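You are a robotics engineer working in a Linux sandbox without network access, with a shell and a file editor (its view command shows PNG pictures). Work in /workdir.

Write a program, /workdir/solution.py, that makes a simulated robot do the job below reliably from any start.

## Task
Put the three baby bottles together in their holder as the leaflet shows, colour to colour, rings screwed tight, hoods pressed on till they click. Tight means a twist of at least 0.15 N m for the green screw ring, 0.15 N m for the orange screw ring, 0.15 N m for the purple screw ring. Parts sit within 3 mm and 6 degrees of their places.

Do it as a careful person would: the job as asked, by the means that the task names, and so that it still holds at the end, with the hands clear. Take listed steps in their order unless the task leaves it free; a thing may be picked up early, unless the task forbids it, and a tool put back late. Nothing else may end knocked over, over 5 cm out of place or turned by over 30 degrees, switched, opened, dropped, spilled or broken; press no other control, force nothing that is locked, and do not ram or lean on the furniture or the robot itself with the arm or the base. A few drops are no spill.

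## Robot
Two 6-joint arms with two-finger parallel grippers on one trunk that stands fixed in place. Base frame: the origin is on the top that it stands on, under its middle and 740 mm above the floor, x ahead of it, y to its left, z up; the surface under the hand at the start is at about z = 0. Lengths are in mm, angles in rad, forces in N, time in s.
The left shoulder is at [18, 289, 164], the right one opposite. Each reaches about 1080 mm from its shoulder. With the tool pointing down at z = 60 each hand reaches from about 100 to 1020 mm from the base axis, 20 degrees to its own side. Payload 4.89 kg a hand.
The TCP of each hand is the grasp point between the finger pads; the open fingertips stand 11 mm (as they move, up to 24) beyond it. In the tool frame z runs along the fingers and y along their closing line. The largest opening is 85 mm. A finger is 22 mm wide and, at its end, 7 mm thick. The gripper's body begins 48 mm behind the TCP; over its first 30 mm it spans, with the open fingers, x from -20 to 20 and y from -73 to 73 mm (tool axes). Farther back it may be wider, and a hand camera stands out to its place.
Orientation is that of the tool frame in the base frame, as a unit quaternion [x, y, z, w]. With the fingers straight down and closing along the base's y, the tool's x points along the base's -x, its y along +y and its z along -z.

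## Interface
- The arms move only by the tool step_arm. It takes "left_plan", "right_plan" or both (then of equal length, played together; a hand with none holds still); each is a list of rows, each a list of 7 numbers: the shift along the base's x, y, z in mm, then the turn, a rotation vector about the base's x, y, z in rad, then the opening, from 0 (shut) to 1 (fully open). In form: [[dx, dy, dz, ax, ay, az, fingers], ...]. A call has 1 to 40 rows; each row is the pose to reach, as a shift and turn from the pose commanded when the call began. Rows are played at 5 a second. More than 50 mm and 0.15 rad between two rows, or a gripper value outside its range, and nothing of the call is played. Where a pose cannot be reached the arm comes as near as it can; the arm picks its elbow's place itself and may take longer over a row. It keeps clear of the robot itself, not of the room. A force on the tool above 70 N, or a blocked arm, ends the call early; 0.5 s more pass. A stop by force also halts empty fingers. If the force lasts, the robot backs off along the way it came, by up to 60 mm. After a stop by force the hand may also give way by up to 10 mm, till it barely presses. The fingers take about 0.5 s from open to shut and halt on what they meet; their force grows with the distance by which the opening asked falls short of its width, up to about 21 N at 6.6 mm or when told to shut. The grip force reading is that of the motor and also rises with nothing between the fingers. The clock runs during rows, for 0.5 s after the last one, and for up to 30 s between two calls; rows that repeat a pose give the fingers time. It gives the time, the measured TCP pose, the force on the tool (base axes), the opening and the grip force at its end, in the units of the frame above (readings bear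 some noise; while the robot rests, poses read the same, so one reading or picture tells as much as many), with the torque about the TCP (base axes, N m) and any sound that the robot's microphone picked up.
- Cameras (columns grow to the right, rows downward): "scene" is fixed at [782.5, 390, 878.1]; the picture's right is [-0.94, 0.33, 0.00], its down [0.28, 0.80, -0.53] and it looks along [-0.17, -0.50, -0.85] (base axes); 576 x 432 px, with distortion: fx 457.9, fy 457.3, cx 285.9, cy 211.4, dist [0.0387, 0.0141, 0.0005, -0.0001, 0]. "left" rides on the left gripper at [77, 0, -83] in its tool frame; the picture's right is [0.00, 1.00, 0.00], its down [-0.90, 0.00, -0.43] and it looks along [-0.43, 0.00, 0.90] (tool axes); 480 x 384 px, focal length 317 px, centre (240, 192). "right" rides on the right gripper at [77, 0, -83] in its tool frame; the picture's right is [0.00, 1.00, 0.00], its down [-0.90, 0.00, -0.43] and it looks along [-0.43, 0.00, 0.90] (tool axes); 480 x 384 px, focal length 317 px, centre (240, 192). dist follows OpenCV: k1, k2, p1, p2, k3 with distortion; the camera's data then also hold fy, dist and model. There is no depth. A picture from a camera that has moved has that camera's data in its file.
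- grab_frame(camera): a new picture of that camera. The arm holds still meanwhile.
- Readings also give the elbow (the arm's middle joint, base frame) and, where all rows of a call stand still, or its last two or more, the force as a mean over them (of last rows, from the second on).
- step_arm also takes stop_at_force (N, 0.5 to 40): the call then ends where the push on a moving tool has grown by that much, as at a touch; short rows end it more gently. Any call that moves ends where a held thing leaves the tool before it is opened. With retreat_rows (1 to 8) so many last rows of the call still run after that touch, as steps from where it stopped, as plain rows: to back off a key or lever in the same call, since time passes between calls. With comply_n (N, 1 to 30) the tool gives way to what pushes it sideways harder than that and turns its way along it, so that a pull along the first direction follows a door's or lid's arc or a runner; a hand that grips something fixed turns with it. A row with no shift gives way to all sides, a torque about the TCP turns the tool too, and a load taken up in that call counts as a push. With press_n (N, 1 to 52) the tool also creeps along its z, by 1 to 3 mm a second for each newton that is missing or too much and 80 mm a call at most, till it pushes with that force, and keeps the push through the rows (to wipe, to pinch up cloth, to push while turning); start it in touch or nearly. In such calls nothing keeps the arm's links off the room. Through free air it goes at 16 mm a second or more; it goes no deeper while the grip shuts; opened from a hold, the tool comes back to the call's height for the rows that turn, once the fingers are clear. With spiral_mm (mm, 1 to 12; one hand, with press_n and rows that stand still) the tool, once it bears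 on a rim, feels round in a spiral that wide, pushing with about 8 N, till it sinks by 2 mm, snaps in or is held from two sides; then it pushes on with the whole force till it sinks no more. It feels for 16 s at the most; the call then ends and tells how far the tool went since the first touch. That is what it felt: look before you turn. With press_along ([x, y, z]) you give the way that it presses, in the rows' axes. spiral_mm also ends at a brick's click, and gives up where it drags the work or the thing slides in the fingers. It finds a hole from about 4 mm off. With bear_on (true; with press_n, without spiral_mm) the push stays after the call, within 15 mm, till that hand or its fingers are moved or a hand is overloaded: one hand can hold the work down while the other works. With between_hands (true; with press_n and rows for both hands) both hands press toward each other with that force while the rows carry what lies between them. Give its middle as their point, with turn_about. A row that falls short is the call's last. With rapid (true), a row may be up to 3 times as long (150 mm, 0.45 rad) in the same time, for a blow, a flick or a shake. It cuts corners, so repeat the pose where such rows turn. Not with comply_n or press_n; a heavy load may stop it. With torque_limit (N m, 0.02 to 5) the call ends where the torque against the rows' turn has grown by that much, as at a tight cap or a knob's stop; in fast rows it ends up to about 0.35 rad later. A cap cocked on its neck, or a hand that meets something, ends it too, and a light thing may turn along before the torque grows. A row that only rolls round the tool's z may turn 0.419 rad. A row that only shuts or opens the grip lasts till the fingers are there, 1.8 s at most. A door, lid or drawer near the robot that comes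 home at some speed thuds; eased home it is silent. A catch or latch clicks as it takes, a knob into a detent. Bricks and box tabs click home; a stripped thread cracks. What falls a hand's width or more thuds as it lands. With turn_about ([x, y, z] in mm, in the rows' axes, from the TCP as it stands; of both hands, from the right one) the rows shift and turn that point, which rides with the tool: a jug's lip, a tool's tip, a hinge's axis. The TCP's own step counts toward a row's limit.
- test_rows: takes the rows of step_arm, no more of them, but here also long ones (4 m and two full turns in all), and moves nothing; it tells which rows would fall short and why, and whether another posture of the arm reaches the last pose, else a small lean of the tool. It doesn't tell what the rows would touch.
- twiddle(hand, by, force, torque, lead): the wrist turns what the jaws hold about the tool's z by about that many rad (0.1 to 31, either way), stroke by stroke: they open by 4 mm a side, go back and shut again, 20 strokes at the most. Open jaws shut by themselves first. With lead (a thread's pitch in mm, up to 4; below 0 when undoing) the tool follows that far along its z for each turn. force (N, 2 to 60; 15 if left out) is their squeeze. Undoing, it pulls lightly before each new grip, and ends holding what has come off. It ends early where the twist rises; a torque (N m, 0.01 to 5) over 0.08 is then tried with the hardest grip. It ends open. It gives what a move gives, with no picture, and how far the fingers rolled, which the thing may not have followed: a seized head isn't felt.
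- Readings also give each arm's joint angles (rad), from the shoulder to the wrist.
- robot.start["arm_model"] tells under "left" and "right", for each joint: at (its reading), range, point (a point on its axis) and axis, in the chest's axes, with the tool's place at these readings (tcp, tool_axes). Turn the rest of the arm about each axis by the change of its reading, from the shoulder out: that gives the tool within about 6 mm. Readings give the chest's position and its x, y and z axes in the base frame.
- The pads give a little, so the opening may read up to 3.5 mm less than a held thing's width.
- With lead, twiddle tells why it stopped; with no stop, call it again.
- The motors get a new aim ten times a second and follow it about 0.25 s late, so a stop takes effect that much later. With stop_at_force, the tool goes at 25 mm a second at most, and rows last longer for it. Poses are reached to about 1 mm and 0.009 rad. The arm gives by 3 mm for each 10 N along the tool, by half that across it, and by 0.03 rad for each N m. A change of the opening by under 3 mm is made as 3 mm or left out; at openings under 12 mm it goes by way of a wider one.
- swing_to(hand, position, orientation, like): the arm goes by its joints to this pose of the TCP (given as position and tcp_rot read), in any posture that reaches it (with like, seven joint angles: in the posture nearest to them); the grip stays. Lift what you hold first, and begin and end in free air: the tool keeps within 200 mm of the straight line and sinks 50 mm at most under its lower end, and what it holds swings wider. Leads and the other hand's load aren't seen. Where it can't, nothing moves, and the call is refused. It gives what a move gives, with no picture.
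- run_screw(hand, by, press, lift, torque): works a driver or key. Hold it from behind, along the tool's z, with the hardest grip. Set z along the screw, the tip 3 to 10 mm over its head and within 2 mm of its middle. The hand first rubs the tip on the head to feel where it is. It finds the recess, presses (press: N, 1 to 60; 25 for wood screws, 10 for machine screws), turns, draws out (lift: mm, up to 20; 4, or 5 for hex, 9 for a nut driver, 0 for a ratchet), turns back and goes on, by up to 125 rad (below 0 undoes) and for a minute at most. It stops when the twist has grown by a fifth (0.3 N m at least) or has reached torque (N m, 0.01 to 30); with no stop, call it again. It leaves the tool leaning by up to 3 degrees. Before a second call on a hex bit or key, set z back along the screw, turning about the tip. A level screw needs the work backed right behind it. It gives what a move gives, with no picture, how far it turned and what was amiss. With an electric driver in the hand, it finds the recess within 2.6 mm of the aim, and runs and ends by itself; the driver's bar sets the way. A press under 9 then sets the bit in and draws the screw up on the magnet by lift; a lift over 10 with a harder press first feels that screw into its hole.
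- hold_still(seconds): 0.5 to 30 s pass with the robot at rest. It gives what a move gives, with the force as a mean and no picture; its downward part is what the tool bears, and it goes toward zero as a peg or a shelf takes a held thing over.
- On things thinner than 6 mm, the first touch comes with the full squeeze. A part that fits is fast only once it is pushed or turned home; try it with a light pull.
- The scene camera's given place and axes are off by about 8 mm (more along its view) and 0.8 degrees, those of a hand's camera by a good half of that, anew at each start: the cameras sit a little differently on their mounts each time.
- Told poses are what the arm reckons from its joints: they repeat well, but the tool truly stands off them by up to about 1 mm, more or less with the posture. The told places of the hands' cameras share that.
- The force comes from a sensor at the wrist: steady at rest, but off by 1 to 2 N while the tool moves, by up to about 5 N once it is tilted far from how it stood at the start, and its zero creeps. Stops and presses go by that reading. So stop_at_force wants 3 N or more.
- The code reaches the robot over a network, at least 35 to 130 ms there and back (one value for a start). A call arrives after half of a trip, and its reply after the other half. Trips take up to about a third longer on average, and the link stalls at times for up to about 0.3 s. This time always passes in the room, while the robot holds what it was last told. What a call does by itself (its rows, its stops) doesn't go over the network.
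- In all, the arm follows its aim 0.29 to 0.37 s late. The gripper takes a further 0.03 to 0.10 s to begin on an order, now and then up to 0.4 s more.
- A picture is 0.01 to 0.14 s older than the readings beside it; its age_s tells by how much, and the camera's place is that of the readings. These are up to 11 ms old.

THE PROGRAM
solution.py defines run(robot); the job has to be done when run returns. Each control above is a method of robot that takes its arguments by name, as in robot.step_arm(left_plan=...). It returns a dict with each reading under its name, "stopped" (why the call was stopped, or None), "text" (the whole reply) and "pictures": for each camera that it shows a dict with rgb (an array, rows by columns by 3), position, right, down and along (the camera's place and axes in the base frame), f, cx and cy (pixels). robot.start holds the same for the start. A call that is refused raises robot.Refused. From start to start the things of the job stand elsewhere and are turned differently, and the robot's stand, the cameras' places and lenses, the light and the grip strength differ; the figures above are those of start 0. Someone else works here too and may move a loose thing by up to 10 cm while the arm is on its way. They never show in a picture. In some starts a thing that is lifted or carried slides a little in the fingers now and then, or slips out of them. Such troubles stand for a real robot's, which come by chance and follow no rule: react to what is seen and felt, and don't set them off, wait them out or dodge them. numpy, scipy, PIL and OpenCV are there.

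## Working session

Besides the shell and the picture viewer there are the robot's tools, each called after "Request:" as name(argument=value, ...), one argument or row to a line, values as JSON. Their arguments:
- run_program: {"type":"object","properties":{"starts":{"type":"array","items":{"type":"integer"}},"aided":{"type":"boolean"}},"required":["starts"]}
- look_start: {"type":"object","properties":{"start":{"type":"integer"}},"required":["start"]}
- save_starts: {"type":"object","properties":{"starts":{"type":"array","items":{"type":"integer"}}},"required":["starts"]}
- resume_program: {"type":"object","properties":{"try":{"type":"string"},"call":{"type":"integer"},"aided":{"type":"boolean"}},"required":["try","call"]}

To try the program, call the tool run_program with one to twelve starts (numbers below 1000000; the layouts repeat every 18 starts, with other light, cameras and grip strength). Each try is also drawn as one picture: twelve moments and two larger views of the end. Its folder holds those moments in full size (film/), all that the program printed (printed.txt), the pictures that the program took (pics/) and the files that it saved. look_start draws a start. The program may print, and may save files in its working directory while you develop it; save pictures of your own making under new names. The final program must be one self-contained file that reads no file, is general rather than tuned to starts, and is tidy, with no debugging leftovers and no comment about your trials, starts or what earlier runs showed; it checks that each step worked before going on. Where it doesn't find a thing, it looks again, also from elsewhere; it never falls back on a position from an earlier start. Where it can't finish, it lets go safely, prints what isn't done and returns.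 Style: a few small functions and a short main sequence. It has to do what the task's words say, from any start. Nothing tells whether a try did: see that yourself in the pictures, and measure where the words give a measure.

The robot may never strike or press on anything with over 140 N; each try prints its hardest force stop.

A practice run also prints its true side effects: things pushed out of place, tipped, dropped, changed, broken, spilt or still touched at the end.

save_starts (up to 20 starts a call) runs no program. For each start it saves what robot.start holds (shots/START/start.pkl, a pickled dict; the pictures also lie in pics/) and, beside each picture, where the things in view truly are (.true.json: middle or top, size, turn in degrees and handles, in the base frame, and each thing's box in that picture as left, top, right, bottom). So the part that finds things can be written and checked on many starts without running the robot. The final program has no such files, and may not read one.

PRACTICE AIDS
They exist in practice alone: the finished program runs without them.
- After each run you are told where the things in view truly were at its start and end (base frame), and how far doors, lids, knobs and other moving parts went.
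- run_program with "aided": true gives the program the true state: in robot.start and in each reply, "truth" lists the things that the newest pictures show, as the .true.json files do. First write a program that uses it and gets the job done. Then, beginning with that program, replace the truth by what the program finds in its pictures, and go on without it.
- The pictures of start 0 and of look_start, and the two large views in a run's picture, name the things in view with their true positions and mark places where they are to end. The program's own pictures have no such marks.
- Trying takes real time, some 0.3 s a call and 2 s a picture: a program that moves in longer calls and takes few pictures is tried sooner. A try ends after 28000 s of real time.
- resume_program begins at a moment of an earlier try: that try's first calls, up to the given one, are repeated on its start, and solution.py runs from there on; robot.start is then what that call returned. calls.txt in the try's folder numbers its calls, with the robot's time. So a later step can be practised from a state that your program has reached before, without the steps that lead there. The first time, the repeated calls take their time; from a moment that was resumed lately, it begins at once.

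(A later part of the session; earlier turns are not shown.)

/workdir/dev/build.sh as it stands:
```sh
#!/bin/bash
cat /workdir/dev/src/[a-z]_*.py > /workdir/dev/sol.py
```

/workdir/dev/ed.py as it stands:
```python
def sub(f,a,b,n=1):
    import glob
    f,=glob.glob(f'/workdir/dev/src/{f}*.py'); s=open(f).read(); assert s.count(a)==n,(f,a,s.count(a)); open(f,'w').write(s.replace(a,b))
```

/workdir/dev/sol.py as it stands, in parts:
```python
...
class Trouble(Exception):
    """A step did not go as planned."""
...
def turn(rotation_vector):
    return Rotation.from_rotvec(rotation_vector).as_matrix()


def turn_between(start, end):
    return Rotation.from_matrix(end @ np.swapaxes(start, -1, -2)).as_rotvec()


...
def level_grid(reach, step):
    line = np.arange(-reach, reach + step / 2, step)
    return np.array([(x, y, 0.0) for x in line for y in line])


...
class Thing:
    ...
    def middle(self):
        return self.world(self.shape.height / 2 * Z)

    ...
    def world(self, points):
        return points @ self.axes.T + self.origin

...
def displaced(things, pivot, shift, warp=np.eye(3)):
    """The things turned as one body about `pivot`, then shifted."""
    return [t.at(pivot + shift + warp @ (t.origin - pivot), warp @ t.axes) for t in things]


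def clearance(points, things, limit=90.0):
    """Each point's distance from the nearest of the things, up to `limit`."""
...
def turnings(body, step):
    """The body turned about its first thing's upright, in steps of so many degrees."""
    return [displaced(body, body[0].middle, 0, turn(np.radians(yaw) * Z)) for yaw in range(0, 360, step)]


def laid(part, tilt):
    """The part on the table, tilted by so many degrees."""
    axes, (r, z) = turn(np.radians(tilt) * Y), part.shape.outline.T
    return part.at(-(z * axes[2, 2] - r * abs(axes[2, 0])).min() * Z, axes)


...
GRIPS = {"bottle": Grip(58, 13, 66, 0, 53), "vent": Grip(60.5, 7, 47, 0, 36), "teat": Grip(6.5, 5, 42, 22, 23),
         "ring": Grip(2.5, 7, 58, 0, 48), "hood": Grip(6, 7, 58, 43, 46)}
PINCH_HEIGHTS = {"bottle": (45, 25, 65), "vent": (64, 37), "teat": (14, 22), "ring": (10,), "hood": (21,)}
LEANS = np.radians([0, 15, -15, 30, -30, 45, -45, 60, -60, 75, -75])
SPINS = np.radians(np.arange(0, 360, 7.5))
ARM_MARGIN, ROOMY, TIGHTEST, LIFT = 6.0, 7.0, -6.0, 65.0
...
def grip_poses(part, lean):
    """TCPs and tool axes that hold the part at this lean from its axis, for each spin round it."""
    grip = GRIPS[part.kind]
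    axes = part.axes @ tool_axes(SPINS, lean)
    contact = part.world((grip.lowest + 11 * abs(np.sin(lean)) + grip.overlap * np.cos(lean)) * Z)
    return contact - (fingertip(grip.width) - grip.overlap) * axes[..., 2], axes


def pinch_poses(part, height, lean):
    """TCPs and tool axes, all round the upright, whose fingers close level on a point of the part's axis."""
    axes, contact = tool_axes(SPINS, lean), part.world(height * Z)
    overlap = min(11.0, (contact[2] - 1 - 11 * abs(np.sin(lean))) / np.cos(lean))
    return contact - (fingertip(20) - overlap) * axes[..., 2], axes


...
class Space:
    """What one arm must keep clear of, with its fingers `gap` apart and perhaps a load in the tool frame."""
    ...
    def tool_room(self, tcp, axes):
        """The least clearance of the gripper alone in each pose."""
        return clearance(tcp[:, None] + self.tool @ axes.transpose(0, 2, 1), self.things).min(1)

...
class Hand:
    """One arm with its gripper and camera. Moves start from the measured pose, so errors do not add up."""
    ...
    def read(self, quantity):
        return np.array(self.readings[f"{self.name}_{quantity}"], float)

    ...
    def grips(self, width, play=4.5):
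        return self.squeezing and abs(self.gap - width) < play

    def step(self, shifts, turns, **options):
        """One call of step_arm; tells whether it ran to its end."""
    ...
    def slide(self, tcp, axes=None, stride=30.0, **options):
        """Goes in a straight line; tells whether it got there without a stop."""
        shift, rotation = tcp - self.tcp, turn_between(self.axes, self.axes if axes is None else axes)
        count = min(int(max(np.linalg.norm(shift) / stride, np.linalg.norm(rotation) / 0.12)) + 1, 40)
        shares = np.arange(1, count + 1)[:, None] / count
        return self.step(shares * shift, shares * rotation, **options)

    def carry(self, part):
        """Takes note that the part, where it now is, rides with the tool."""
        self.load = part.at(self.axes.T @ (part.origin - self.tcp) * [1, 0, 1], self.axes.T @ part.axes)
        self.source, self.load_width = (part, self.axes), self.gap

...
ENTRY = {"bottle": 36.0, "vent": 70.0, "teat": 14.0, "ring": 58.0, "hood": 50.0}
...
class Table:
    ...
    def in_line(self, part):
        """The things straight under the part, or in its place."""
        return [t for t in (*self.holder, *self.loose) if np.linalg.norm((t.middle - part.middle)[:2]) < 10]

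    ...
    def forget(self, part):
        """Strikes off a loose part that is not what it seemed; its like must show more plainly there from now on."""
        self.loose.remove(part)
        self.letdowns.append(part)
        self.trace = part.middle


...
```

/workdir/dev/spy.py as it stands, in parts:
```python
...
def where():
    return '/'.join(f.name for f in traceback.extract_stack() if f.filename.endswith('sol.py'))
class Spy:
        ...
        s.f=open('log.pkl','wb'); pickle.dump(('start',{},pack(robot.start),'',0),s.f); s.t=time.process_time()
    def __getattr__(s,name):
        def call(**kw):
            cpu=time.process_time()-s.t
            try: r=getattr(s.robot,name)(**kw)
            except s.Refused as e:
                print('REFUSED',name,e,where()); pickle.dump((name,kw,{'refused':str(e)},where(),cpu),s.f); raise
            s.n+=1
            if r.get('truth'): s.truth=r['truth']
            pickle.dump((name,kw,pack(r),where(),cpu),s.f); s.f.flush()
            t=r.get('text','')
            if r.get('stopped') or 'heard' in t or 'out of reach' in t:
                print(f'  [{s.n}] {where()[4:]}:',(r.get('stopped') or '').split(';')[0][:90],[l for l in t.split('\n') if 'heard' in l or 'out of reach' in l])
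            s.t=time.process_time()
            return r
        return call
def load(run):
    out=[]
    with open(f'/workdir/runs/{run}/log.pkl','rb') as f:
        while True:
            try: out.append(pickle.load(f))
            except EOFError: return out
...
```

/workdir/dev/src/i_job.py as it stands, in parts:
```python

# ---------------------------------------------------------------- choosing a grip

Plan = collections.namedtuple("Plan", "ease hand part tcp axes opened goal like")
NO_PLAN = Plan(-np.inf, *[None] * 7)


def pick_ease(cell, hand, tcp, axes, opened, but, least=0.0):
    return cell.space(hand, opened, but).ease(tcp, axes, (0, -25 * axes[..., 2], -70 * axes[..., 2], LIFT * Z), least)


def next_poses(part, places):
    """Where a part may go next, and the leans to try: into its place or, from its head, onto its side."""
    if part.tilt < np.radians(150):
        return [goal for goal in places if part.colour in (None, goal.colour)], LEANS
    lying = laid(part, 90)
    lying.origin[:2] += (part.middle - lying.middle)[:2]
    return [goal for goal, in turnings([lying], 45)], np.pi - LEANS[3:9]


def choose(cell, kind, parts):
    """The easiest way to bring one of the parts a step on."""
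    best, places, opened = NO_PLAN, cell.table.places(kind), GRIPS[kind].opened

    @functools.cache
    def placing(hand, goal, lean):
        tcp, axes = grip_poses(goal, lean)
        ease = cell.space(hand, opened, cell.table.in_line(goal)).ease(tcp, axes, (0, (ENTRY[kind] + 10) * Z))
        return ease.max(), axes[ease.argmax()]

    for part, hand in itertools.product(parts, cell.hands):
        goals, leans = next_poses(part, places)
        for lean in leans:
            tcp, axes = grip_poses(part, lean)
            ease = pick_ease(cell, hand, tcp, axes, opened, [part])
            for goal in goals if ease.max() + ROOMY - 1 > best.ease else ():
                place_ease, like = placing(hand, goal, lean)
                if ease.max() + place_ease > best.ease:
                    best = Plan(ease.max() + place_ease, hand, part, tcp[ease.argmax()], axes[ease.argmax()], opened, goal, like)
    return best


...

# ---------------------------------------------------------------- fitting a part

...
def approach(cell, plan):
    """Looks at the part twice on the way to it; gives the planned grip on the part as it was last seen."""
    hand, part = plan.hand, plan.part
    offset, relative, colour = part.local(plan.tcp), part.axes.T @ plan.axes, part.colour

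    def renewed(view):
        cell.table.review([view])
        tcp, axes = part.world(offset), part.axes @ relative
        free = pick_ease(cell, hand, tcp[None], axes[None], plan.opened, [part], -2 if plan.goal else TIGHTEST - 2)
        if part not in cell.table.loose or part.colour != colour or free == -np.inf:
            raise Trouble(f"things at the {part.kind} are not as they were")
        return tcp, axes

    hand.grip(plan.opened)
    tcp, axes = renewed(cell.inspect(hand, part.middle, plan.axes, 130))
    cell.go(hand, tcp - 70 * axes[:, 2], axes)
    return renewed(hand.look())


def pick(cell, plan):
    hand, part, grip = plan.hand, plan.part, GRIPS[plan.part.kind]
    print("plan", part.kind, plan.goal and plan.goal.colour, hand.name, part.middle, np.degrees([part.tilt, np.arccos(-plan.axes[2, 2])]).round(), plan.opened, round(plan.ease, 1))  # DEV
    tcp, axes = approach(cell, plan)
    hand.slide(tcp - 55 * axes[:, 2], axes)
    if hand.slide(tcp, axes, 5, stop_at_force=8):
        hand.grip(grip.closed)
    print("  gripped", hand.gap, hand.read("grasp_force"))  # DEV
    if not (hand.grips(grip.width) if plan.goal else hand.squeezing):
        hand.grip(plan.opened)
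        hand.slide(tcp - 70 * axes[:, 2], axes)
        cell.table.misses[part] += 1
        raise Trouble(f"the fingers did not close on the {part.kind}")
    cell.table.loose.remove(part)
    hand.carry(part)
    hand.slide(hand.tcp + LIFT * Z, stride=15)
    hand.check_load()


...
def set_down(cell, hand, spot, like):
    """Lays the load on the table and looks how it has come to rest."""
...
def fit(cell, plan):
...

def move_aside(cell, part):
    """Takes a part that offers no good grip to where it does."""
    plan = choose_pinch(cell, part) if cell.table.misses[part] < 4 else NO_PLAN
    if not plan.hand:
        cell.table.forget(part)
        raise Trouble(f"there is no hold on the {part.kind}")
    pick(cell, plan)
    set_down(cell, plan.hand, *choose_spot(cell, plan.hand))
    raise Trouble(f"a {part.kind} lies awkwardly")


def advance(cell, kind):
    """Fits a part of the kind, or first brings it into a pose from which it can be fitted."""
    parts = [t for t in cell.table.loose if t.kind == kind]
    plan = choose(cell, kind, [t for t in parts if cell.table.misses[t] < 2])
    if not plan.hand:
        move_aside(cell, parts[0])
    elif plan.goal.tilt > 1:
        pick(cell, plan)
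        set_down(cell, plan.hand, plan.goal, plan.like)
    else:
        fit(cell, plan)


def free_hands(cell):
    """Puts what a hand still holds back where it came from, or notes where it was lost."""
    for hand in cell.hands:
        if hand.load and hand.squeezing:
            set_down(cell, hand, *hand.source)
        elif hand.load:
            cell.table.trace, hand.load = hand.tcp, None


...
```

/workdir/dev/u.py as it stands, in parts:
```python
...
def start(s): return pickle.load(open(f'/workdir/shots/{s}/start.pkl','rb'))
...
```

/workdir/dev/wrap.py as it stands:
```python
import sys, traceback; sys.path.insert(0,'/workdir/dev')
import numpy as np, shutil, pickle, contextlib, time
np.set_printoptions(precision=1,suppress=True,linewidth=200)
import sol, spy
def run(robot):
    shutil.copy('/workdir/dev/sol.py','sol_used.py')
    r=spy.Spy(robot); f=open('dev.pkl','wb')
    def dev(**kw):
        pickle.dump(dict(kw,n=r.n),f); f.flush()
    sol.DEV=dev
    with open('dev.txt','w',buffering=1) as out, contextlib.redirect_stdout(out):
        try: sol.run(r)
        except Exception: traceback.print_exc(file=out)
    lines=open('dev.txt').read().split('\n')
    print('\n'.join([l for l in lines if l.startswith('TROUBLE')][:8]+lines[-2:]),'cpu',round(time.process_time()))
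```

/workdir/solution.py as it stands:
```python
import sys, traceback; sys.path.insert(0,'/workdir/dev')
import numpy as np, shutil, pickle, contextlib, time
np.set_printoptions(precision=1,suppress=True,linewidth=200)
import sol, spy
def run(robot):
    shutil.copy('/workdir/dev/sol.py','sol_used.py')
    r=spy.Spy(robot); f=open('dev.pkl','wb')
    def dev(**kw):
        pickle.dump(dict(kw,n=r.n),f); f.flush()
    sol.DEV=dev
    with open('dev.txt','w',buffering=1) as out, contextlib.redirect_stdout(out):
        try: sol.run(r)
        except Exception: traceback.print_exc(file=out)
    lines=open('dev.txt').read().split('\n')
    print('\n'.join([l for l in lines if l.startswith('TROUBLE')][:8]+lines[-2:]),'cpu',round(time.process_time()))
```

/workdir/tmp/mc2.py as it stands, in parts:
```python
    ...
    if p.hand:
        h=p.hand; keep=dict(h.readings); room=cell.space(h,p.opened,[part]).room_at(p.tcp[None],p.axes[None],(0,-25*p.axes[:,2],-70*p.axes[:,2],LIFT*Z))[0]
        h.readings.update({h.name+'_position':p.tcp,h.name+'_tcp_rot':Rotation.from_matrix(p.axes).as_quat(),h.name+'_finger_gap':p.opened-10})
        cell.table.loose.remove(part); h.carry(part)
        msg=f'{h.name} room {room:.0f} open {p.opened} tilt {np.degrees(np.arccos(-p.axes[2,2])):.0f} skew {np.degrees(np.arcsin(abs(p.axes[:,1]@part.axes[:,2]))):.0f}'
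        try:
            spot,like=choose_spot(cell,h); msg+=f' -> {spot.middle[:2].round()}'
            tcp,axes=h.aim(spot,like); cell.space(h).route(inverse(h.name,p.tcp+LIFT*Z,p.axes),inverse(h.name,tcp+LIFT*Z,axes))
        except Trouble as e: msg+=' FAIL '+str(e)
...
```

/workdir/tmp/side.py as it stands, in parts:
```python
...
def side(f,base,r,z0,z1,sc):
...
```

```bash
cd /workdir; python - <<'E'
import sys; sys.path.insert(0,'dev')
from ed import sub
s=open('dev/src/i_job.py').read()
b=s.index('# ---------------------------------------------------------------- fitting a part')
s='''

# ---------------------------------------------------------------- choosing a grip

# A plan takes `part` with the tool at (tcp, axes) and brings it to `goal` with the tool turned like `like`.
Plan = collections.namedtuple("Plan", "ease hand part grip tcp axes goal like", defaults=[None] * 7)


def pick_ease(cell, hand, part, grip, tcp, axes, allowance=0.0):
    offsets = 0, -25 * axes[..., 2], -70 * axes[..., 2], LIFT * Z
    return cell.space(hand, grip.opened, [part]).ease(tcp, axes, offsets, (0 if grip.width else TIGHTEST) - allowance)


def next_poses(part, places):
    """Where a part may go next, and the leans to try: into its place or, from its head, onto its side."""
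    if part.tilt < np.radians(150):
        return [goal for goal in places if part.colour in (None, goal.colour)], LEANS
    lying = laid(part, 90)
    lying.origin[:2] += (part.middle - lying.middle)[:2]
    return [goal for goal, in turnings([lying], 45)], np.pi - LEANS[3:9]


def choose(cell, kind, parts):
    """The easiest way to bring one of the parts a step on."""
    best, places, grip = Plan(-np.inf), cell.table.places(kind), GRIPS[kind]

    @functools.cache
    def placing(hand, goal, lean):
        tcp, axes = grip_poses(goal, lean)
        ease = cell.space(hand, grip.opened, cell.table.in_line(goal)).ease(tcp, axes, (0, (ENTRY[kind] + 10) * Z))
        return ease.max(), axes[ease.argmax()]

    for part, hand in itertools.product(parts, cell.hands):
        goals, leans = next_poses(part, places)
        for lean in leans:
            tcp, axes = grip_poses(part, lean)
            ease = pick_ease(cell, hand, part, grip, tcp, axes)
            for goal in goals if ease.max() + ROOMY - 1 > best.ease else ():
                place_ease, like = placing(hand, goal, lean)
                if ease.max() + place_ease > best.ease:
                    best = Plan(ease.max() + place_ease, hand, part, grip, tcp[ease.argmax()], axes[ease.argmax()], goal, like)
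    return best


def choose_pinch(cell, part):
    """The easiest way to get hold of a part at all; square to its axis or along it is best."""
    best = Plan(-np.inf)
    for lean, hand, height in itertools.product(LEANS[:9], cell.hands, PINCH_HEIGHTS[part.kind]):
        for opened in (24, 36, 46, 58, 70, 85) if best.ease < 3 else ():
            tcp, axes = pinch_poses(part, height, lean)
            fits = Space(hand.name, [part], [], opened).tool_room(tcp, axes) > 2.5
            tcp, axes, grip = tcp[fits], axes[fits], GRIPS[part.kind]._replace(opened=opened, width=None)
            skew = np.abs(np.sin(2 * np.arccos(axes[..., 1] @ part.axes[:, 2])))
            ease = pick_ease(cell, hand, part, grip, tcp, axes) - 4 * skew
            if ease.max(initial=-np.inf) > best.ease:
                best = Plan(ease.max(), hand, part, grip, tcp[ease.argmax()], axes[ease.argmax()])
    return best


def choose_spot(cell, plan):
    """Gives a pinch its goal: a roomy spot nearby where the part can lie as it does now and has a good grip."""
    part, things, spins = plan.part, cell.table.things(), turn(np.outer(SPINS[::4], Z))
    space = cell.space(plan.hand, plan.grip.opened, [part])
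    points = level_grid(210, 30) + [390, 60, part.middle[2]]
    costs = np.linalg.norm(points - part.middle, axis=1) / 20 - clearance(points, things)
    for point in points[np.argsort(costs)[:75:3]]:
        ease = space.ease(point + spins @ (plan.tcp - part.middle), spins @ plan.axes, (0, LIFT * Z))
        for spin in spins[np.argsort(-ease)[:min(4, np.isfinite(ease).sum())]]:
            spot = displaced([part], part.middle, point - part.middle, spin)[0]
            if clearance(spot.world(spot.shape.skin), things).min() > 10 and choose(cell, part.kind, [spot]).hand:
                return plan._replace(goal=spot, like=spin @ plan.axes)
    return plan


'''+s[b:]
open('dev/src/i_job.py','w').write(s)
sub('i','''        free = pick_ease(cell, hand, tcp[None], axes[None], plan.opened, [part], -2 if plan.goal else TIGHTEST - 2)
        if part not in cell.table.loose or part.colour != colour or free == -np.inf:''','''        ease = pick_ease(cell, hand, part, plan.grip, tcp[None], axes[None], allowance=2)
        if part not in cell.table.loose or part.colour != colour or ease == -np.inf:''')
sub('i','''    hand.grip(plan.opened)
    tcp, axes = renewed''','''    hand.grip(plan.grip.opened)
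    tcp, axes = renewed''')
sub('i','''hand, part, grip = plan.hand, plan.part, GRIPS[plan.part.kind]''','''hand, part, grip = plan.hand, plan.part, plan.grip''')
sub('i','''plan.goal and plan.goal.colour, hand.name, part.middle, np.degrees([part.tilt, np.arccos(-plan.axes[2, 2])]).round(), plan.opened, round''','''plan.goal.colour, hand.name, part.middle, np.degrees([part.tilt, np.arccos(-plan.axes[2, 2])]).round(), "" if grip.width else f"pinch {grip.opened} {plan.goal.middle}", round''')
sub('i','''    if not (hand.grips(grip.width) if plan.goal else hand.squeezing):
        hand.grip(plan.opened)''','''    if not hand.grips(grip.width or hand.gap):
        hand.grip(grip.opened)''')
s=open('dev/src/i_job.py').read()
a=s.index('def move_aside'); b=s.index('def free_hands')
s=s[:a]+'''def advance(cell, kind):
    """Fits a part of the kind, or first moves one to where it can be gripped for that."""
    table = cell.table
    parts = [t for t in table.loose if t.kind == kind]
    plan = choose(cell, kind, [t for t in parts if table.misses[t] < 2])
    if plan.goal and plan.goal.tilt < 1:
        return fit(cell, plan)
    if not plan.goal and table.misses[parts[0]] < 4:
        plan = choose_pinch(cell, parts[0])
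        plan = choose_spot(cell, plan) if plan.hand else plan
    if not plan.goal:
        table.forget(parts[0])
        raise Trouble(f"there is no hold on a {kind}")
    pick(cell, plan)
    set_down(cell, plan.hand, plan.goal, plan.like)
    raise Trouble(f"a {kind} lies awkwardly")


'''+s[b:]
open('dev/src/i_job.py','w').write(s)
s=open('tmp/mc2.py').read()
a=s.index("        h.readings.update"); b=s.index("        msg=f'{h.name}")
s=s[:a]+s[b:]
s=s.replace('p.opened','p.grip.opened').replace('''spot,like=choose_spot(cell,h); msg+=f' -> {spot.middle[:2].round()}'
''','''q=choose_spot(cell,p); spot,like=q.goal,q.like
            if not spot: raise Trouble('no spot')
            msg+=f' -> {spot.middle[:2].round()}'; h.readings.update({h.name+'_position':p.tcp,h.name+'_tcp_rot':Rotation.from_matrix(p.axes).as_quat(),h.name+'_finger_gap':p.grip.opened-10}); cell.table.loose.remove(part); h.carry(part)
''')
open('tmp/mc2.py','w').write(s)
E
bash dev/build.sh; (timeout 570 python tmp/mc2.py 1 170 > tmp/mc1.txt 2>&1 & timeout 570 python tmp/mc2.py 2 170 > tmp/mc2.txt 2>&1; wait); cat tmp/mc1.txt tmp/mc2.txt | sed "s/[(',)]//g" | sort -k2,3
```

```text
Counter{t: 284.264328956604 bottle n: 38 vent n: 36 teat n: 35 hood n: 34 ring n: 27}
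Counter{t: 286.84784507751465 vent n: 41 teat n: 39 ring n: 34 hood n: 29 bottle n: 27}
/workdir/tmp/mc2.py:10: RuntimeWarning: invalid value encountered in arccos
19 bottle 90 [ 663. -373.] right room 6 open 85 tilt 30 skew 1 -> [300. 240.] t 2 11
19 bottle 90 [ 674. -178.] left room 24 open 70 tilt 0 skew 3 -> [270. 150.] t 0 2
19 bottle 90 [ 679. -266.] right room 8 open 70 tilt 0 skew 1 -> [270. 180.] t 0 3
19 bottle 90 [ 708. -285.] right room 7 open 70 tilt 15 skew 3 -> [270. 150.] t 1 4
20 bottle 90 [ 622. -291.] left room 24 open 70 tilt 0 skew 0 -> [270. 120.] t 0 2
20 bottle 90 [ 704. -361.] right room 4 open 85 tilt 30 skew 36 -> [270. 120.] t 3 4
20 bottle 90 [ 709. -396.] NO PINCH t 2 0
20 bottle 90 [ 710. -394.] right room 4 open 85 tilt 30 skew 36 -> [270. 120.] t 3 4
23 bottle 90 [ 641. -236.] left room 1 open 85 tilt 15 skew 31 -> [600.  -0.] t 4 2
23 bottle 90 [ 663. -414.] right room -5 open 70 tilt 0 skew 2 -> [360.  -0.] t 4 4
23 bottle 90 [ 709. -388.] right room -6 open 85 tilt 15 skew 13 -> [570.  30.] t 3 4
24 bottle 90 [ 559. -481.] NO PINCH t 2 0
24 bottle 90 [ 642. -285.] left room 23 open 70 tilt 30 skew 10 -> [390. -60.] t 3 3
27 bottle 90 [225. 374.] left room 10 open 85 tilt 15 skew 25 -> [480. 270.] t 0 2
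27 bottle 90 [234. 349.] left room 8 open 85 tilt 15 skew 19 -> [480. 270.] t 0 2
18 ring 90 [475. 120.] left room 16 open 36 tilt 0 skew 87 -> [360. 120.] t 1 2
26 ring 90 [507. 133.] left room 17 open 36 tilt 0 skew 89 -> [600. 180.] t 1 2
  msg=f{h.name} room {room:.0f} open {p.grip.opened} tilt {np.degreesnp.arccos-p.axes[22]:.0f} skew {np.degreesnp.arcsinabsp.axes[:1]@part.axes[:2]:.0f}
19 teat 0 [ 698. -409.] right room -3 open 36 tilt 30 skew 0 -> [240. 120.] t 7 3
23 teat 0 [ 617. -379.] right room -6 open 46 tilt 15 skew 0 -> [600.   0.] t 10 4
34 teat 0 [42. 26.] left room -6 open 85 tilt 60 skew 0 -> [390. 270.] t 9 3
18 teat 110 [ 601. -463.] NO PINCH t 4 0
18 teat 110 [ 645. -416.] left room 8 open 58 tilt 45 skew 10 -> [360. 120.] t 5 2
18 teat 110 [ 670. -425.] NO PINCH t 4 0
18 teat 110 [ 691. -287.] left room 7 open 46 tilt 15 skew 3 -> [360. 120.] t 1 2
19 teat 110 [ 540. -283.] left room 10 open 46 tilt 0 skew 2 -> [210. 150.] t 1 8
19 teat 110 [ 541. -276.] left room 10 open 46 tilt 0 skew 2 -> [180. 180.] t 1 18
19 teat 110 [ 633. -265.] left room 10 open 46 tilt 0 skew 2 -> [240. 120.] t 1 2
19 teat 110 [428. 148.] left room 11 open 70 tilt 0 skew 70 -> [300. 210.] t 1 2
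19 teat 110 [489.  39.] left room 10 open 46 tilt 0 skew 1 -> [270. 150.] t 1 2
20 teat 110 [ 586. -324.] right room 10 open 46 tilt 0 skew 3 -> [330. 180.] t 1 2
20 teat 110 [445. 191.] left room 8 open 70 tilt 0 skew 65 -> [330. 180.] t 18 1
21 teat 110 [428. 156.] left room 0 open 85 tilt 0 skew 9 -> [600. 270.] t 17 1
23 teat 110 [ 567. -286.] left room 10 open 58 tilt 15 skew 70 -> [600.   0.] t 11 1
23 teat 110 [ 592. -381.] right room -5 open 46 tilt 30 skew 12 -> [600.  -0.] t 7 2
23 teat 110 [ 607. -298.] left room 2 open 58 tilt 15 skew 59 -> [600.  -0.] t 8 1
23 teat 110 [ 718. -327.] NO PINCH t 6 0
23 teat 110 [379. 170.] left room 8 open 46 tilt 0 skew 14 -> [300. 240.] t 1 5
23 teat 110 [419.  87.] left room 8 open 85 tilt 0 skew 70 -> [300. 270.] t 1 1
24 teat 110 [ 580. -391.] left room 7 open 58 tilt 60 skew 7 -> [270. 180.] t 6 1
25 teat 110 [429. 153.] right room 4 open 70 tilt 15 skew 66 -> [ 390. -150.] t 17 1
26 teat 110 [321. 152.] left room 7 open 85 tilt 30 skew 69 -> [600. 270.] t 12 1
30 teat 110 [ 565. -103.] left room 10 open 46 tilt 0 skew 1 -> [ 450. -150.] t 1 3
34 teat 110 [ 633. -134.] left room 10 open 46 tilt 0 skew 0 -> [540. -60.] t 1 1
18 vent 79 [560. 241.] left room 8 open 46 tilt 0 skew 0 -> [300. 240.] t 1 1
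19 vent 79 [560. 245.] left room 8 open 46 tilt 0 skew 1 -> [300. 240.] t 1 1
21 vent 79 [620.  79.] left room 7 open 85 tilt nan skew 77 -> [600. 270.] t 0 2
30 vent 79 [166. 371.] left room 9 open 85 tilt 45 skew 76 -> [300. 270.] t 2 1
30 vent 79 [168. 374.] left room 4 open 24 tilt 30 skew 0 -> [300. 270.] t 1 1
34 vent 79 [173. 277.] left room 5 open 24 tilt 15 skew 1 -> [390. 270.] t 1 2
```

```bash
cd /workdir; python - <<'E'
import sys; sys.path.insert(0,'dev')
from ed import sub
sub('i','np.arccos(axes[..., 1] @ part.axes[:, 2])','np.arccos(np.clip(axes[..., 1] @ part.axes[:, 2], -1, 1))')
s=open('dev/spy.py').read()
s=s.replace('''            try: r=getattr(s.robot,name)(**kw)
''','''            try: r=s.drop(kw) if name=='step_arm' and s.drops(kw) else getattr(s.robot,name)(**kw)
''')
s=s.replace('''    def __getattr__(s,name):
        def call(**kw):
            cpu=''','''    DROPS={}
    def drops(s,kw):
        """Stress test: lets a carried part fall now and then."""
        if not s.DROPS: return False
        if not hasattr(type(s),'rng'): type(s).rng=np.random.default_rng(int(abs(s.start['left_position'][0])*10)); type(s).done={}
        w=where(); f=sys._getframe(2); hand=f.f_locals.get('self')
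        if not getattr(hand,'load',None) or not (w.endswith('fit/pick/slide/step') or 'fit/place/go/follow' in w) or f'{hand.name}_plan' not in kw: return False
        k=hand.load.kind; p,most=s.DROPS.get(k,(0,0))
        if s.done.get(k,0)>=most or s.rng.random()>p*(1 if 'pick' in w else .4): return False
        s.done[k]=s.done.get(k,0)+1; s.gap=hand.gap; return True
    def drop(s,kw):
        key,=[k for k in kw if 'plan' in k]; rows=[list(r) for r in kw[key]]; was=rows[0][6]
        if len(rows)>5: rows=rows[:s.rng.integers(3,len(rows))]
        else: rows=rows+[rows[-1][:3]+list(s.rng.normal(0,.06,3))+[was]]; rows[-1][2]+=15
        for r in rows[-1:]: r[6]=min((s.gap+12)/85,1)
        s.robot.step_arm(**{key:rows}); s.robot.step_arm(**{key:[[0]*6+[rows[-1][6]]]*2}); r=dict(s.robot.step_arm(**{key:[[0]*6+[was]]}))
        r['stopped']='FORCED DROP'; return r
    def __getattr__(s,name):
        def call(**kw):
            cpu=''',1)
open('dev/spy.py','w').write(s)
s=open('dev/wrap.py').read()
s=s.replace("    r=spy.Spy(robot);","    spy.Spy.DROPS=eval(open('/workdir/dev/drops.txt').read())\n    r=spy.Spy(robot);")
s=s.replace("[l for l in lines if l.startswith('TROUBLE')][:8]","['; '.join(f'{n}x {l[8:60]}' for l,n in collections.Counter(l for l in lines if l.startswith('TROUBLE')).items())]").replace('pickle, contextlib','pickle, collections, contextlib')
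open('dev/wrap.py','w').write(s)
E
echo "{'bottle':(.3,1),'vent':(.4,1),'teat':(.5,2),'ring':(.7,3),'hood':(.7,3)}" > dev/drops.txt; bash dev/build.sh; cp dev/wrap.py solution.py; cat solution.py | tail -5
```

```text
    with open('dev.txt','w',buffering=1) as out, contextlib.redirect_stdout(out):
        try: sol.run(r)
        except Exception: traceback.print_exc(file=out)
    lines=open('dev.txt').read().split('\n')
    print('\n'.join(['; '.join(f'{n}x {l[8:60]}' for l,n in collections.Counter(l for l in lines if l.startswith('TROUBLE')).items())]+lines[-2:]),'cpu',round(time.process_time()))
```

Request:
run_program(
  starts=[12,13],
  aided=true,
)

```text
start 12: the program ran to its end; ended at 1721 s after 901 calls; force stops 0; side effects: none; picture: runs/023_start12/film.png
truly, at the start (base frame, mm): bottle holder middle [390.0, 67.0, 19.0], turned 115.0 degrees; green banded bottle middle [227.0, 361.0, 55.0], turned -155.0 degrees; vent tube middle [329.0, 271.0, 11.0], turned 102.0 degrees; rubber teat middle [661.0, -99.0, 22.0], turned -142.0 degrees; orange banded bottle middle [540.0, -85.0, 55.0], turned -133.0 degrees; vent tube middle [266.0, 247.0, 11.0], turned -174.0 degrees; rubber teat middle [618.0, -135.0, 22.0], turned -139.0 degrees; purple banded bottle middle [592.0, -1.0, 55.0], turned -143.0 degrees; vent tube middle [153.0, 312.0, 11.0], turned -79.0 degrees; rubber teat middle [137.0, 45.0, 22.0], turned -17.0 degrees; green screw ring middle [233.0, 177.0, 11.0], turned -135.0 degrees; green bottle hood middle [117.0, 230.0, 23.0], turned 135.0 degrees; orange screw ring middle [191.0, 219.0, 11.0], turned -135.0 degrees; orange bottle hood middle [145.0, 173.0, 23.0], turned 135.0 degrees; purple screw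 ring middle [187.0, 131.0, 11.0], turned 135.0 degrees; purple bottle hood middle [74.0, 187.0, 23.0], turned -45.0 degrees
truly, at the end (base frame, mm): bottle holder middle [391.0, 66.0, 19.0], turned 115.0 degrees; green banded bottle middle [423.0, -13.0, 67.0], turned 130.0 degrees; orange banded bottle middle [387.0, 63.0, 67.0], turned -98.0 degrees; purple banded bottle middle [352.0, 139.0, 67.0], turned 152.0 degrees; green screw ring middle [423.0, -13.0, 122.0], turned -90.0 degrees; green bottle hood middle [423.0, -13.0, 150.0], turned 133.0 degrees; orange screw ring middle [387.0, 63.0, 122.0], turned -74.0 degrees; orange bottle hood middle [387.0, 63.0, 150.0], turned 141.0 degrees; purple screw ring middle [352.0, 139.0, 122.0], turned -132.0 degrees; purple bottle hood middle [352.0, 139.0, 150.0], turned 81.0 degrees; bottle set leaflet middle [188.0, -252.0, 133.0], turned 129.0 degrees
1x the bottle has slipped; 1x a bottle lies awkwardly; 3x FORCED DROP; 1x the teat has slipped; 1x the ring has slipped; 3x row 6 steps farther than a row can; nothing moved; 3x the ring does not go into its place; 1x the hood has slipped
All three bottles are put together.
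 cpu 230

start 13: the program ran to its end; ended at 1567 s after 767 calls; force stops 0; side effects: none; picture: runs/023_start13/film.png
truly, at the start (base frame, mm): bottle holder middle [573.0, -92.0, 19.0], turned -8.0 degrees; green banded bottle middle [675.0, 49.0, 55.0], turned 133.0 degrees; vent tube middle [667.0, 158.0, 11.0], turned 37.0 degrees; rubber teat middle [638.0, -375.0, 22.0], turned -175.0 degrees; orange banded bottle middle [553.0, -287.0, 55.0], turned 54.0 degrees; vent tube middle [616.0, 139.0, 11.0], turned 139.0 degrees; rubber teat middle [584.0, -384.0, 22.0], turned -178.0 degrees; purple banded bottle middle [648.0, -269.0, 55.0], turned 168.0 degrees; vent tube middle [578.0, 234.0, 11.0], turned -121.0 degrees; rubber teat middle [391.0, 131.0, 22.0], turned -77.0 degrees; green screw ring middle [543.0, 78.0, 11.0], turned 173.0 degrees; green bottle hood middle [495.0, 230.0, 23.0], turned 90.0 degrees; orange screw ring middle [665.0, 250.0, 11.0], turned 101.0 degrees; orange bottle hood middle [457.0, 161.0, 23.0], turned -5.0 degrees; purple screw ring middle [427.0, 42.0, 11.0], turned 137.0 degrees; purple bottle hood middle [435.0, 230.0, 23.0], turned 0.0 degrees
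truly, at the end (base frame, mm): bottle holder middle [573.0, -92.0, 19.0], turned -8.0 degrees; green banded bottle middle [492.0, -76.0, 67.0], turned 75.0 degrees; rubber teat middle [575.0, -87.0, 146.0], turned 118.0 degrees; orange banded bottle middle [575.0, -88.0, 67.0], turned 5.0 degrees; purple banded bottle middle [658.0, -100.0, 67.0], turned 112.0 degrees; green screw ring middle [492.0, -76.0, 122.0], turned -117.0 degrees; green bottle hood middle [492.0, -76.0, 150.0], turned 41.0 degrees; orange screw ring middle [575.0, -88.0, 122.0], turned 119.0 degrees; orange bottle hood middle [575.0, -88.0, 150.0], turned 3.0 degrees; purple screw ring middle [658.0, -100.0, 122.0], turned 176.0 degrees; purple bottle hood middle [658.0, -100.0, 150.0], turned -21.0 degrees
1x FORCED DROP; 2x the teat has slipped; 1x a teat lies awkwardly; 3x the ring has slipped; 3x the hood has slipped
All three bottles are put together.
 cpu 245
```

```bash
cd /workdir; f(){ grep -v "holder \[\|  load\|ring grip\|changed by as much\|mount\|touch\|click\|gripped" $1 | sed 's/next_step\///; s/ \+/ /g' | cut -c1-130; }; f runs/023_start12/dev.txt | sed -n '16,400p' | grep -v "verify.* 0.0[0-9]*$"
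```

```text
plan bottle green left [226.4 360. 55. ] [ 0. 15.] 11.7
 lowered [ 0.4 -0.5 0.3] [-1.2 2.4 3.7] 53.6
 verify bottle [-0.6 -0.8 1.9] 0.2 0.69 0.95
plan bottle purple left [591.7 -0.3 55. ] [0. 0.] 11.3
 lowered [0.2 0.1 0. ] [0.2 0.6 0.6] 54.0
 verify bottle [-0.9 -0.6 1.8] 0.3 0.68 0.8
plan bottle orange right [539.3 -87.4 55. ] [0. 0.] 11.0
 [112] advance/fit/pick/slide/step: FORCED DROP []
TROUBLE the bottle has slipped
 verify bottle [ 0.2 -3. -1.8] 0.2 0.29 0.2
look [539.8 -83.4 0. ] [('bottle', 'orange')]
 found bottle orange [ 583.3 -169.2 27. ] 90.0 0.79
plan bottle orange left [ 583.3 -169.2 27. ] [90. 0.] pinch 85 [600. 0. 27.] 4.3
 lowered [0.6 0.2 0.2] [-0.5 1.1 2.5] 54.0
TROUBLE a bottle lies awkwardly
plan bottle orange left [598.5 -0.7 27. ] [90. 30.] 1.6
 lowered [ 0.1 -0.3 2.8] [ 1.5 -1.7 0.8] 53.2
 verify bottle [-0.1 -0.5 1.5] 0.1 0.67 0.99
plan vent purple left [329.6 269.5 11.8] [79. 8.] 7.7
 lowered [-0.2 0.6 -1.2] [-0.5 0.9 -0.7] 36.9
 verify vent [1.1 0.2 2. ] 3.2 0.82 0.97
plan vent orange left [265.9 245.9 11.8] [79. 15.] 6.4
 [202] advance/fit/place/go/follow/step: FORCED DROP []
TROUBLE FORCED DROP
look [258. 258.2 0. ] [('vent', None)]
 found vent None [315.6 185.2 11.8] 79.0 0.8
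plan vent orange left [315.6 185.2 11.8] [79. 24.] 6.3
 lowered [-0.1 -0.2 -0.6] [ 1.3 -1.8 -0.2] 37.2
 verify vent [-0.1 -1.9 2.2] 4.1 0.84 0.99
plan vent green left [152.6 310.8 11.8] [79. 24.] 2.4
 lowered [ 0.3 -0.1 -0.9] [ 1.1 -2.3 -0.9] 37.2
 verify vent [1.2 0.3 1.6] 3.4 0.82 0.98
plan teat purple left [136. 44. 22.] [0. 0.] 11.9
 lowered [ 0.3 0. -0.5] [ 0.8 -0.1 2.1] 23.2
 verify teat [-0.8 -1.2 0.8] 0.9 0.55 0.88
plan teat orange left [ 617.6 -138.1 22. ] [0. 0.] 10.8
 [295] advance/fit/pick/slide/step: FORCED DROP []
TROUBLE the teat has slipped
look [ 617.8 -137.3 0. ] [('teat', None)]
 found teat None [ 617. -134.7 22. ] 0.0 0.6
plan teat orange left [ 617. -134.7 22. ] [0. 0.] 10.8
 lowered [ 0.7 -0.2 -0.4] [0.2 0.3 2.4] 23.2
 verify teat [-0.2 -0.9 1.3] 1.3 0.57 0.87
plan teat green left [ 661.7 -101.3 22. ] [0. 0.] 10.6
 [344] advance/fit/place/go/follow/step: FORCED DROP []
TROUBLE FORCED DROP
look [584.2 -73.3 0. ] [('teat', None)]
 found teat None [608.2 -80.2 22. ] 0.0 0.64
plan teat green left [608.2 -80.2 22. ] [0. 0.] 10.7
 lowered [ 0.1 -0.2 -0.3] [-0.2 0. 2.3] 23.2
 verify teat [ 0.3 -0.5 1.5] 3.3 0.61 0.86
plan ring purple left [187.8 129. 11. ] [0. 0.] 12.0
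 [388] advance/fit/pick/slide/step: FORCED DROP []
TROUBLE the ring has slipped
look [187.5 129.2 0. ] [('ring', 'purple')]
 found ring purple [186.8 131.7 11. ] 0.0 0.81
plan ring purple left [186.8 131.7 11. ] [0. 0.] 11.5
REFUSED step_arm row 6 steps farther than a row can; nothing moved run/advance/fit/pick/slide/step
TROUBLE row 6 steps farther than a row can; nothing moved
 lowered [ 0.2 -0.5 -0. ] [-0.3 -0.5 0.2] 47.9
plan ring purple left [187.3 129.8 11. ] [0. 0.] 12.0
 [428] advance/fit/place/go/follow/step: FORCED DROP []
TROUBLE FORCED DROP
look [246.2 133. 0. ] [('ring', 'purple')]
 found ring purple [209.4 123. 11. ] 0.0 0.82
plan ring purple left [209.4 123. 11. ] [0. 0.] 12.0
 lowered [ 0.4 0.1 11.3] [ 0.3 -1.3 -0.1] 47.5
 lowered [ 0.4 -0.4 11. ] [ 0.4 -0.9 0. ] 47.5
 lowered [-0. 0.3 10.9] [-0.1 -0.2 -0.3] 47.5
 lowered [0.2 0.4 0.7] [-0.2 0.3 2.8] 47.5
 verify ring [ 0.8 -1.3 1.3] 1.3 0.87 0.96
 stroke 15 155.5 [352.1 138.2 151.8] 0.02 [-1. 0.7 14.9]
 stroke 15 152.0 [352.3 138.4 149.3] 0.18 [-1. 3.1 16. ]
 stroke 50 149.0 [352.6 137.9 149.1] 0.0 [-0.1 -0.7 2.3]
plan ring green left [234.3 175.8 11. ] [0. 0.] 11.8
 lowered [0.6 0.4 8.8] [ 0.3 -0.8 0.7] 47.1
 lowered [-0. -0.3 5.4] [ 0.2 -1. 1.3] 47.1
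 lowered [-0.7 0.2 9.4] [-0.1 -0.9 0.5] 47.1
 lowered [-0.3 0.3 10.5] [ 0.7 -0.8 -0.9] 47.1
 lowered [ 0.3 -0.4 10. ] [ 0.5 -1.1 0.1] 47.1
 lowered [-0.1 -0.5 11.7] [ 0.4 -1.3 0.5] 47.1
 lowered [-0.3 -0.6 11.7] [-0.1 -1. 0.7] 47.1
 lowered [ 0.3 -0.6 11.7] [-0.3 -1.1 0.7] 47.1
 lowered [-0.2 -0.4 11.8] [ 0.5 -1.1 0.1] 47.1
TROUBLE the ring does not go into its place
 lowered [0.1 0. 0.3] [ 0.6 -1. 0.7] 47.1
plan ring green left [233.2 175.1 11. ] [0. 0.] 11.7
 lowered [0.6 0.1 8. ] [-0.1 -0.8 0. ] 47.5
 lowered [-0.1 -0.3 4.8] [ 0.4 -1.3 0.5] 47.5
 lowered [1. 0.7 8.7] [ 0. -0.7 0.5] 47.5
 lowered [-0.4 0.1 4.9] [-0.3 -0.9 1.1] 47.5
 lowered [-0. 0.2 9.2] [ 0.8 -0.8 0.5] 47.5
 lowered [ 0.1 0. 10.8] [ 0.4 -1.1 -0.2] 47.5
 lowered [ 0.1 -0.2 11. ] [-0.3 -0.9 -0.1] 47.5
 lowered [ 0.7 -0.6 11.2] [ 0.5 -1.2 0.5] 47.5
 lowered [ 0.6 -0. 11.5] [-0.1 -1.1 0.4] 47.5
TROUBLE the ring does not go into its place
 lowered [-0.3 -0.3 -0.2] [ 0.3 -1.6 -0.2] 47.5
plan ring green left [231.8 174.4 11. ] [0. 0.] 11.7
 lowered [0.2 0. 5.8] [ 0.1 -1.2 1.5] 47.5
 lowered [ 0.2 -0.1 1.5] [ 0.2 -0.7 0.8] 47.5
 verify ring [-0.6 2.1 0.8] 0.9 0.84 0.98
 stroke 15 155.6 [422.6 -14. 151.7] 0.02 [ 0. 0.7 15.4]
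 stroke 15 152.1 [421.7 -13.3 149.4] 0.13 [-0.7 0.7 14.2]
 stroke 50 149.0 [422.3 -12.9 149.2] -0.04 [-1. -0.7 1.6]
plan ring orange left [191. 217.7 11. ] [ 0. 15.] 11.8
 lowered [-0. 0.2 8.4] [ 0.2 -0.7 0.3] 47.1
 lowered [-0. 0.2 6.1] [-1. -0.9 1. ] 47.1
 lowered [ 0.5 -0.7 8.5] [-0.3 -0.7 -0.2] 47.1
 lowered [-0.1 -0.3 8.8] [-0.1 -1.1 0.1] 47.1
 lowered [0.3 0.3 7.6] [-0.7 -1.3 -0.2] 47.1
 lowered [-0.4 -0.2 8.6] [-0.7 -0.7 0.3] 47.1
 lowered [0.5 0.3 9.1] [-0.8 -0.6 0.9] 47.1
 lowered [0.1 0.2 9.2] [-0.2 -0.9 0.1] 47.1
 lowered [ 0.2 -0.3 9.8] [-0.5 -1.1 0.1] 47.1
TROUBLE the ring does not go into its place
 lowered [ 0.6 -0.1 -0.1] [-0.7 -1.1 0.2] 47.1
plan ring orange left [193.9 215.7 11. ] [ 0. 15.] 11.8
 lowered [0.4 0.5 8.4] [-0.3 -0.7 -0.3] 48.3
 lowered [ 0.4 -0.3 0.4] [-0.2 -1.1 -0.6] 48.3
 verify ring [-2.8 2.3 0.9] 1.2 0.89 0.93
 stroke 15 155.7 [387.4 62.2 151.8] 0.01 [ 1.7 0. 15.1]
 stroke 15 152.2 [387. 62.6 149.1] 0.12 [-0.4 0.7 15.2]
 stroke 15 149.5 [386.6 63. 149.3] 0.13 [-0.5 0.8 16.7]
 stroke 50 149.1 [387.2 62.5 149.2] -0.03 [-0.8 -0.9 1.6]
plan hood orange left [145.3 171. 23. ] [0. 0.] 12.0
REFUSED step_arm row 6 steps farther than a row can; nothing moved run/advance/fit/pick/slide/step
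TROUBLE row 6 steps farther than a row can; nothing moved
 lowered [ 0.6 -0.5 0. ] [ 0.3 -1.8 0.3] 46.4
plan hood orange left [144.7 170.2 23. ] [0. 0.] 12.0
 [764] advance/fit/pick/slide/step: FORCED DROP []
TROUBLE the hood has slipped
 verify hood [-2.3 -0.6 -5.6] 5.4 0.45 0.16
look [144.6 170.2 0. ] [('hood', 'orange')]
 found hood orange [142.8 169.4 23. ] 0.0 0.84
plan hood orange left [142.8 169.4 23. ] [0. 0.] 12.0
REFUSED step_arm row 6 steps farther than a row can; nothing moved run/advance/fit/pick/slide/step
TROUBLE row 6 steps farther than a row can; nothing moved
 lowered [-0. 0.2 -0.1] [-0.2 -1.3 0.6] 46.4
plan hood orange left [142.3 168.5 23. ] [0. 0.] 12.0
 lowered [0.5 0.5 0.4] [-0.4 -0.8 2.7] 48.3
 verify hood [-1. -0.2 2.1] 0.4 0.78 0.96
plan hood purple left [ 74.1 185.4 23. ] [ 0. 15.] 11.9
 lowered [ 0.6 -0.3 0.4] [-0.7 -0.2 3.6] 48.3
 verify hood [-0.5 -0.6 1.8] 0.1 0.76 0.99
plan hood green left [116.1 228.2 23. ] [ 0. 15.] 11.7
 lowered [0.3 0.1 0.5] [-0.1 -0.6 2.9] 48.3
 verify hood [-0.7 -0.3 1.9] 0.4 0.82 0.99
All three bottles are put together.
```

```bash
cd /workdir; f(){ grep -v "holder \[\|  load\|ring grip\|changed by as much\|mount\|touch\|click\|gripped" $1 | sed 's/next_step\///; s/ \+/ /g' | cut -c1-110; }; f runs/023_start13/dev.txt | sed -n '30,400p' | grep -v "verify.* 0.0[0-9]*$" | grep -v "stroke\|^look\|TROUBLE.*slipped"; python - <<'E'
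import sys; sys.path.insert(0,'dev')
from rep import *
log=spy.load('023_start12')
for i,l in enumerate(log):
    if 'place/lower' in l[3] and l[2].get('stopped') and 500<i<560: print(i,l[2]['time_s'],l[2]['left_position'],l[2]['left_moment'])
E
head -3 runs/023_start12/calls.txt
```

```text
 found vent None [526.1 -19.3 11.8] 79.0 0.79
plan vent green left [616.8 139. 11.8] [79. 34.] 8.7
 lowered [ 0. -0.6 -0.2] [0. 1.4 0.1] 36.0
 verify vent [1.4 0.3 1.7] 3.5 0.85 0.98
plan vent orange left [578.7 234.5 11.8] [79. 19.] 8.4
 lowered [-0.2 0.1 -0.6] [-1.2 -1.4 1.7] 36.0
 verify vent [ 1.2 -1.1 2.4] 3.0 0.89 0.95
plan vent purple left [526.1 -19.3 11.8] [79. 29.] -2.3
 lowered [-0.2 0.3 -1.3] [-1.7 1.3 1.8] 36.0
 verify vent [ 0.9 -1.1 1.5] 3.6 0.88 0.96
plan teat green left [391.3 130.8 22. ] [0. 0.] 11.2
 [234] advance/fit/pick/slide/step: FORCED DROP []
 found teat None [443.6 134.8 11.5] 110.0 0.6
plan teat green right [ 583.4 -384.4 22. ] [ 0. 30.] 10.1
 lowered [-0.3 0. -0.1] [0. 0.9 2.7] 24.0
 verify teat [-0.4 0.1 0.8] 1.9 0.75 0.92
plan teat orange left [ 638.9 -375.6 22. ] [ 0. 30.] 8.7
 lowered [-0.5 -0.3 0. ] [-0.2 0.5 2.4] 24.0
 verify teat [-0.8 -0.1 0.8] 1.5 0.7 0.93
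plan teat None left [443.6 134.8 11.5] [110. 0.] pinch 70 [330. 180. 11.5] 3.8
 lowered [-0.2 0.2 -0.2] [-0.1 -1.6 -0.5] 26.8
TROUBLE a teat lies awkwardly
plan teat purple left [329.8 178.9 11.5] [110. 35.] 6.8
 [327] advance/fit/pick/slide/step: FORCED DROP []
 found teat None [253.2 234.1 22. ] 0.0 0.65
plan teat purple left [253.2 234.1 22. ] [0. 0.] 11.3
 lowered [ 0.4 0.2 -0.2] [ 0.1 -1.6 1.2] 23.5
 verify teat [-0. -0.5 2.2] 4.0 0.62 0.88
plan ring green right [544.1 77.7 11. ] [0. 0.] 10.8
 [372] advance/fit/pick/slide/step: FORCED DROP []
 found ring green [545.3 75.5 11. ] 0.0 0.85
plan ring green right [545.3 75.5 11. ] [0. 0.] 10.8
 [395] advance/fit/pick/slide/step: FORCED DROP []
 found ring green [544.5 77.8 11. ] 0.0 0.85
plan ring green right [544.5 77.8 11. ] [0. 0.] 10.8
 lowered [0.2 0.4 0.1] [0.5 0.6 3. ] 48.0
 verify ring [ 0.1 -0.2 0.5] 1.2 0.89 0.98
plan ring purple right [428.3 41.7 11. ] [0. 0.] 10.8
 [472] advance/fit/pick/slide/step: FORCED DROP []
 verify ring [ 3.1 -6.7 -0.7] 6.0 0.19 0.11
 found ring purple [425.6 45.2 11. ] 0.0 0.84
plan ring purple right [425.6 45.2 11. ] [0. 0.] 10.8
 lowered [0.3 0.3 0.1] [0.8 0.7 1.9] 47.5
 verify ring [-0.7 -0.2 0.1] 1.2 0.88 0.99
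plan ring orange left [666.6 250.3 11. ] [0. 0.] 10.6
 lowered [ 0.1 -0.1 -0.1] [-0.6 -0.7 2.8] 47.5
 verify ring [0.5 0.7 0.6] 0.8 0.91 0.92
plan hood green left [495.9 230.2 23. ] [0. 0.] 11.1
 [590] advance/fit/pick/slide/step: FORCED DROP []
 verify hood [ -2.5 1. -10.4] 8.5 0.49 0.19
 found hood green [499.4 228.8 23. ] 0.0 0.83
plan hood green left [499.4 228.8 23. ] [0. 0.] 11.1
 lowered [ 0.3 -0.4 0.4] [ 0.3 -0.7 1.9] 48.0
 verify hood [0.1 0.1 1.4] 0.2 0.81 0.99
plan hood orange left [469.2 164.7 23. ] [0. 0.] 10.9
 [643] advance/fit/pick/slide/step: FORCED DROP []
 verify hood [-2.8 1. -7.7] 6.1 0.48 0.17
 found hood orange [444.3 33.7 24.7] 90.0 0.69
plan hood purple left [435.7 229.5 23. ] [0. 0.] 10.9
 [666] advance/fit/pick/slide/step: FORCED DROP []
 verify hood [-3.2 -2. -5.4] 7.7 0.47 0.1
 found hood purple [435.9 232.1 23. ] 0.0 0.86
plan hood purple left [435.9 232.1 23. ] [0. 0.] 10.9
 lowered [0.3 0.3 0.3] [ 0.6 -1.4 2.1] 48.5
 verify hood [-0.3 0.3 1.3] 0.0 0.81 0.99
plan hood orange right [444.6 34.3 24.7] [90. 45.] 8.3
 lowered [ 0. -0.5 4.2] [ 0.5 0.8 -0.6] 48.5
 lowered [-0.5 0.4 4.6] [ 0.7 0.7 -0.2] 48.5
 lowered [ 0. -0.1 5.4] [ 0.5 1.2 -0.6] 48.5
 lowered [ 0.5 -0.1 4.1] [ 0. 0.6 -0.5] 48.0
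 lowered [0.7 0.6 3.8] [ 1.2 1. -0.5] 48.0
 lowered [ 0.2 -0.4 -0. ] [-0.4 -0.4 3.3] 48.0
 verify hood [0.9 1.7 1.1] 0.2 0.8 0.99
All three bottles are put together.
511 1040.5 [422.4, -15.0, 149.7] [0.16, 0.05, 0.0]
513 1043.5 [421.8, -14.1, 146.3] [0.12, 0.07, -0.01]
515 1045.8 [421.1, -16.8, 150.3] [0.1, 0.0, -0.01]
517 1048.3 [423.1, -15.1, 151.4] [0.09, 0.11, 0.0]
520 1051.7 [420.5, -15.8, 150.9] [0.13, 0.09, 0.01]
523 1054.9 [423.9, -13.8, 152.6] [0.16, 0.07, -0.01]
526 1058.2 [419.4, -18.1, 152.6] [0.13, -0.01, 0.0]
529 1061.4 [420.0, -13.9, 152.6] [0.14, -0.01, -0.01]
532 1064.6 [423.8, -17.9, 152.7] [0.13, 0.1, 0.0]
558 1113.8 [422.1, -16.4, 149.3] [0.12, 0.02, -0.02]
1 3.2 s step_arm
2 6.1 s step_arm
3 6.2 s grab_frame
```

```bash
cd /workdir; awk '$2>1036 && $2<1041' runs/023_start12/calls.txt; cat > solution.py <<'E'
import sys; sys.path.insert(0,'/workdir/dev')
import numpy as np
np.set_printoptions(precision=2,suppress=True,linewidth=200)
import sol
from sol import *
def run(robot):
    h=Hand(robot,'left',dict(robot.start)); h.opening=0; axes=h.axes; base=h.tcp.copy(); base[2]=140.9
    def show(tag): print(tag,h.tcp-base,np.degrees(turn_between(axes,h.axes)),h.read('ft_force'),h.read('moment'),h.gap,h.readings['time_s'],(h.readings['stopped'] or '')[:70],[l for l in h.readings['text'].split('\n') if 'spiral' in l or 'heard' in l or 'felt' in l])
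    still=lambda n,**o: h.step(np.zeros((n,3)),np.zeros((n,3)),**o)
    show('start')
    for name,o in (('press8',dict(press_n=8)),('press14',dict(press_n=14)),('comply',dict(press_n=8,comply_n=1)),('spiral',dict(press_n=8,spiral_mm=4))):
        for off in ([0,0,0],[0,-1.5,0],[-2,2,0]):
            h.slide(base+off+18*Z,axes,5); h.slide(base+off-1*Z,axes,2,stop_at_force=5); show(f'{name} {off} catch')
            still(8,press_along=[0,0,-1],**o); show('     after')
            h.slide(h.tcp+16*Z,stride=5)
E
```

```text
521 1038.8 s step_arm
522 1040.5 s step_arm
```

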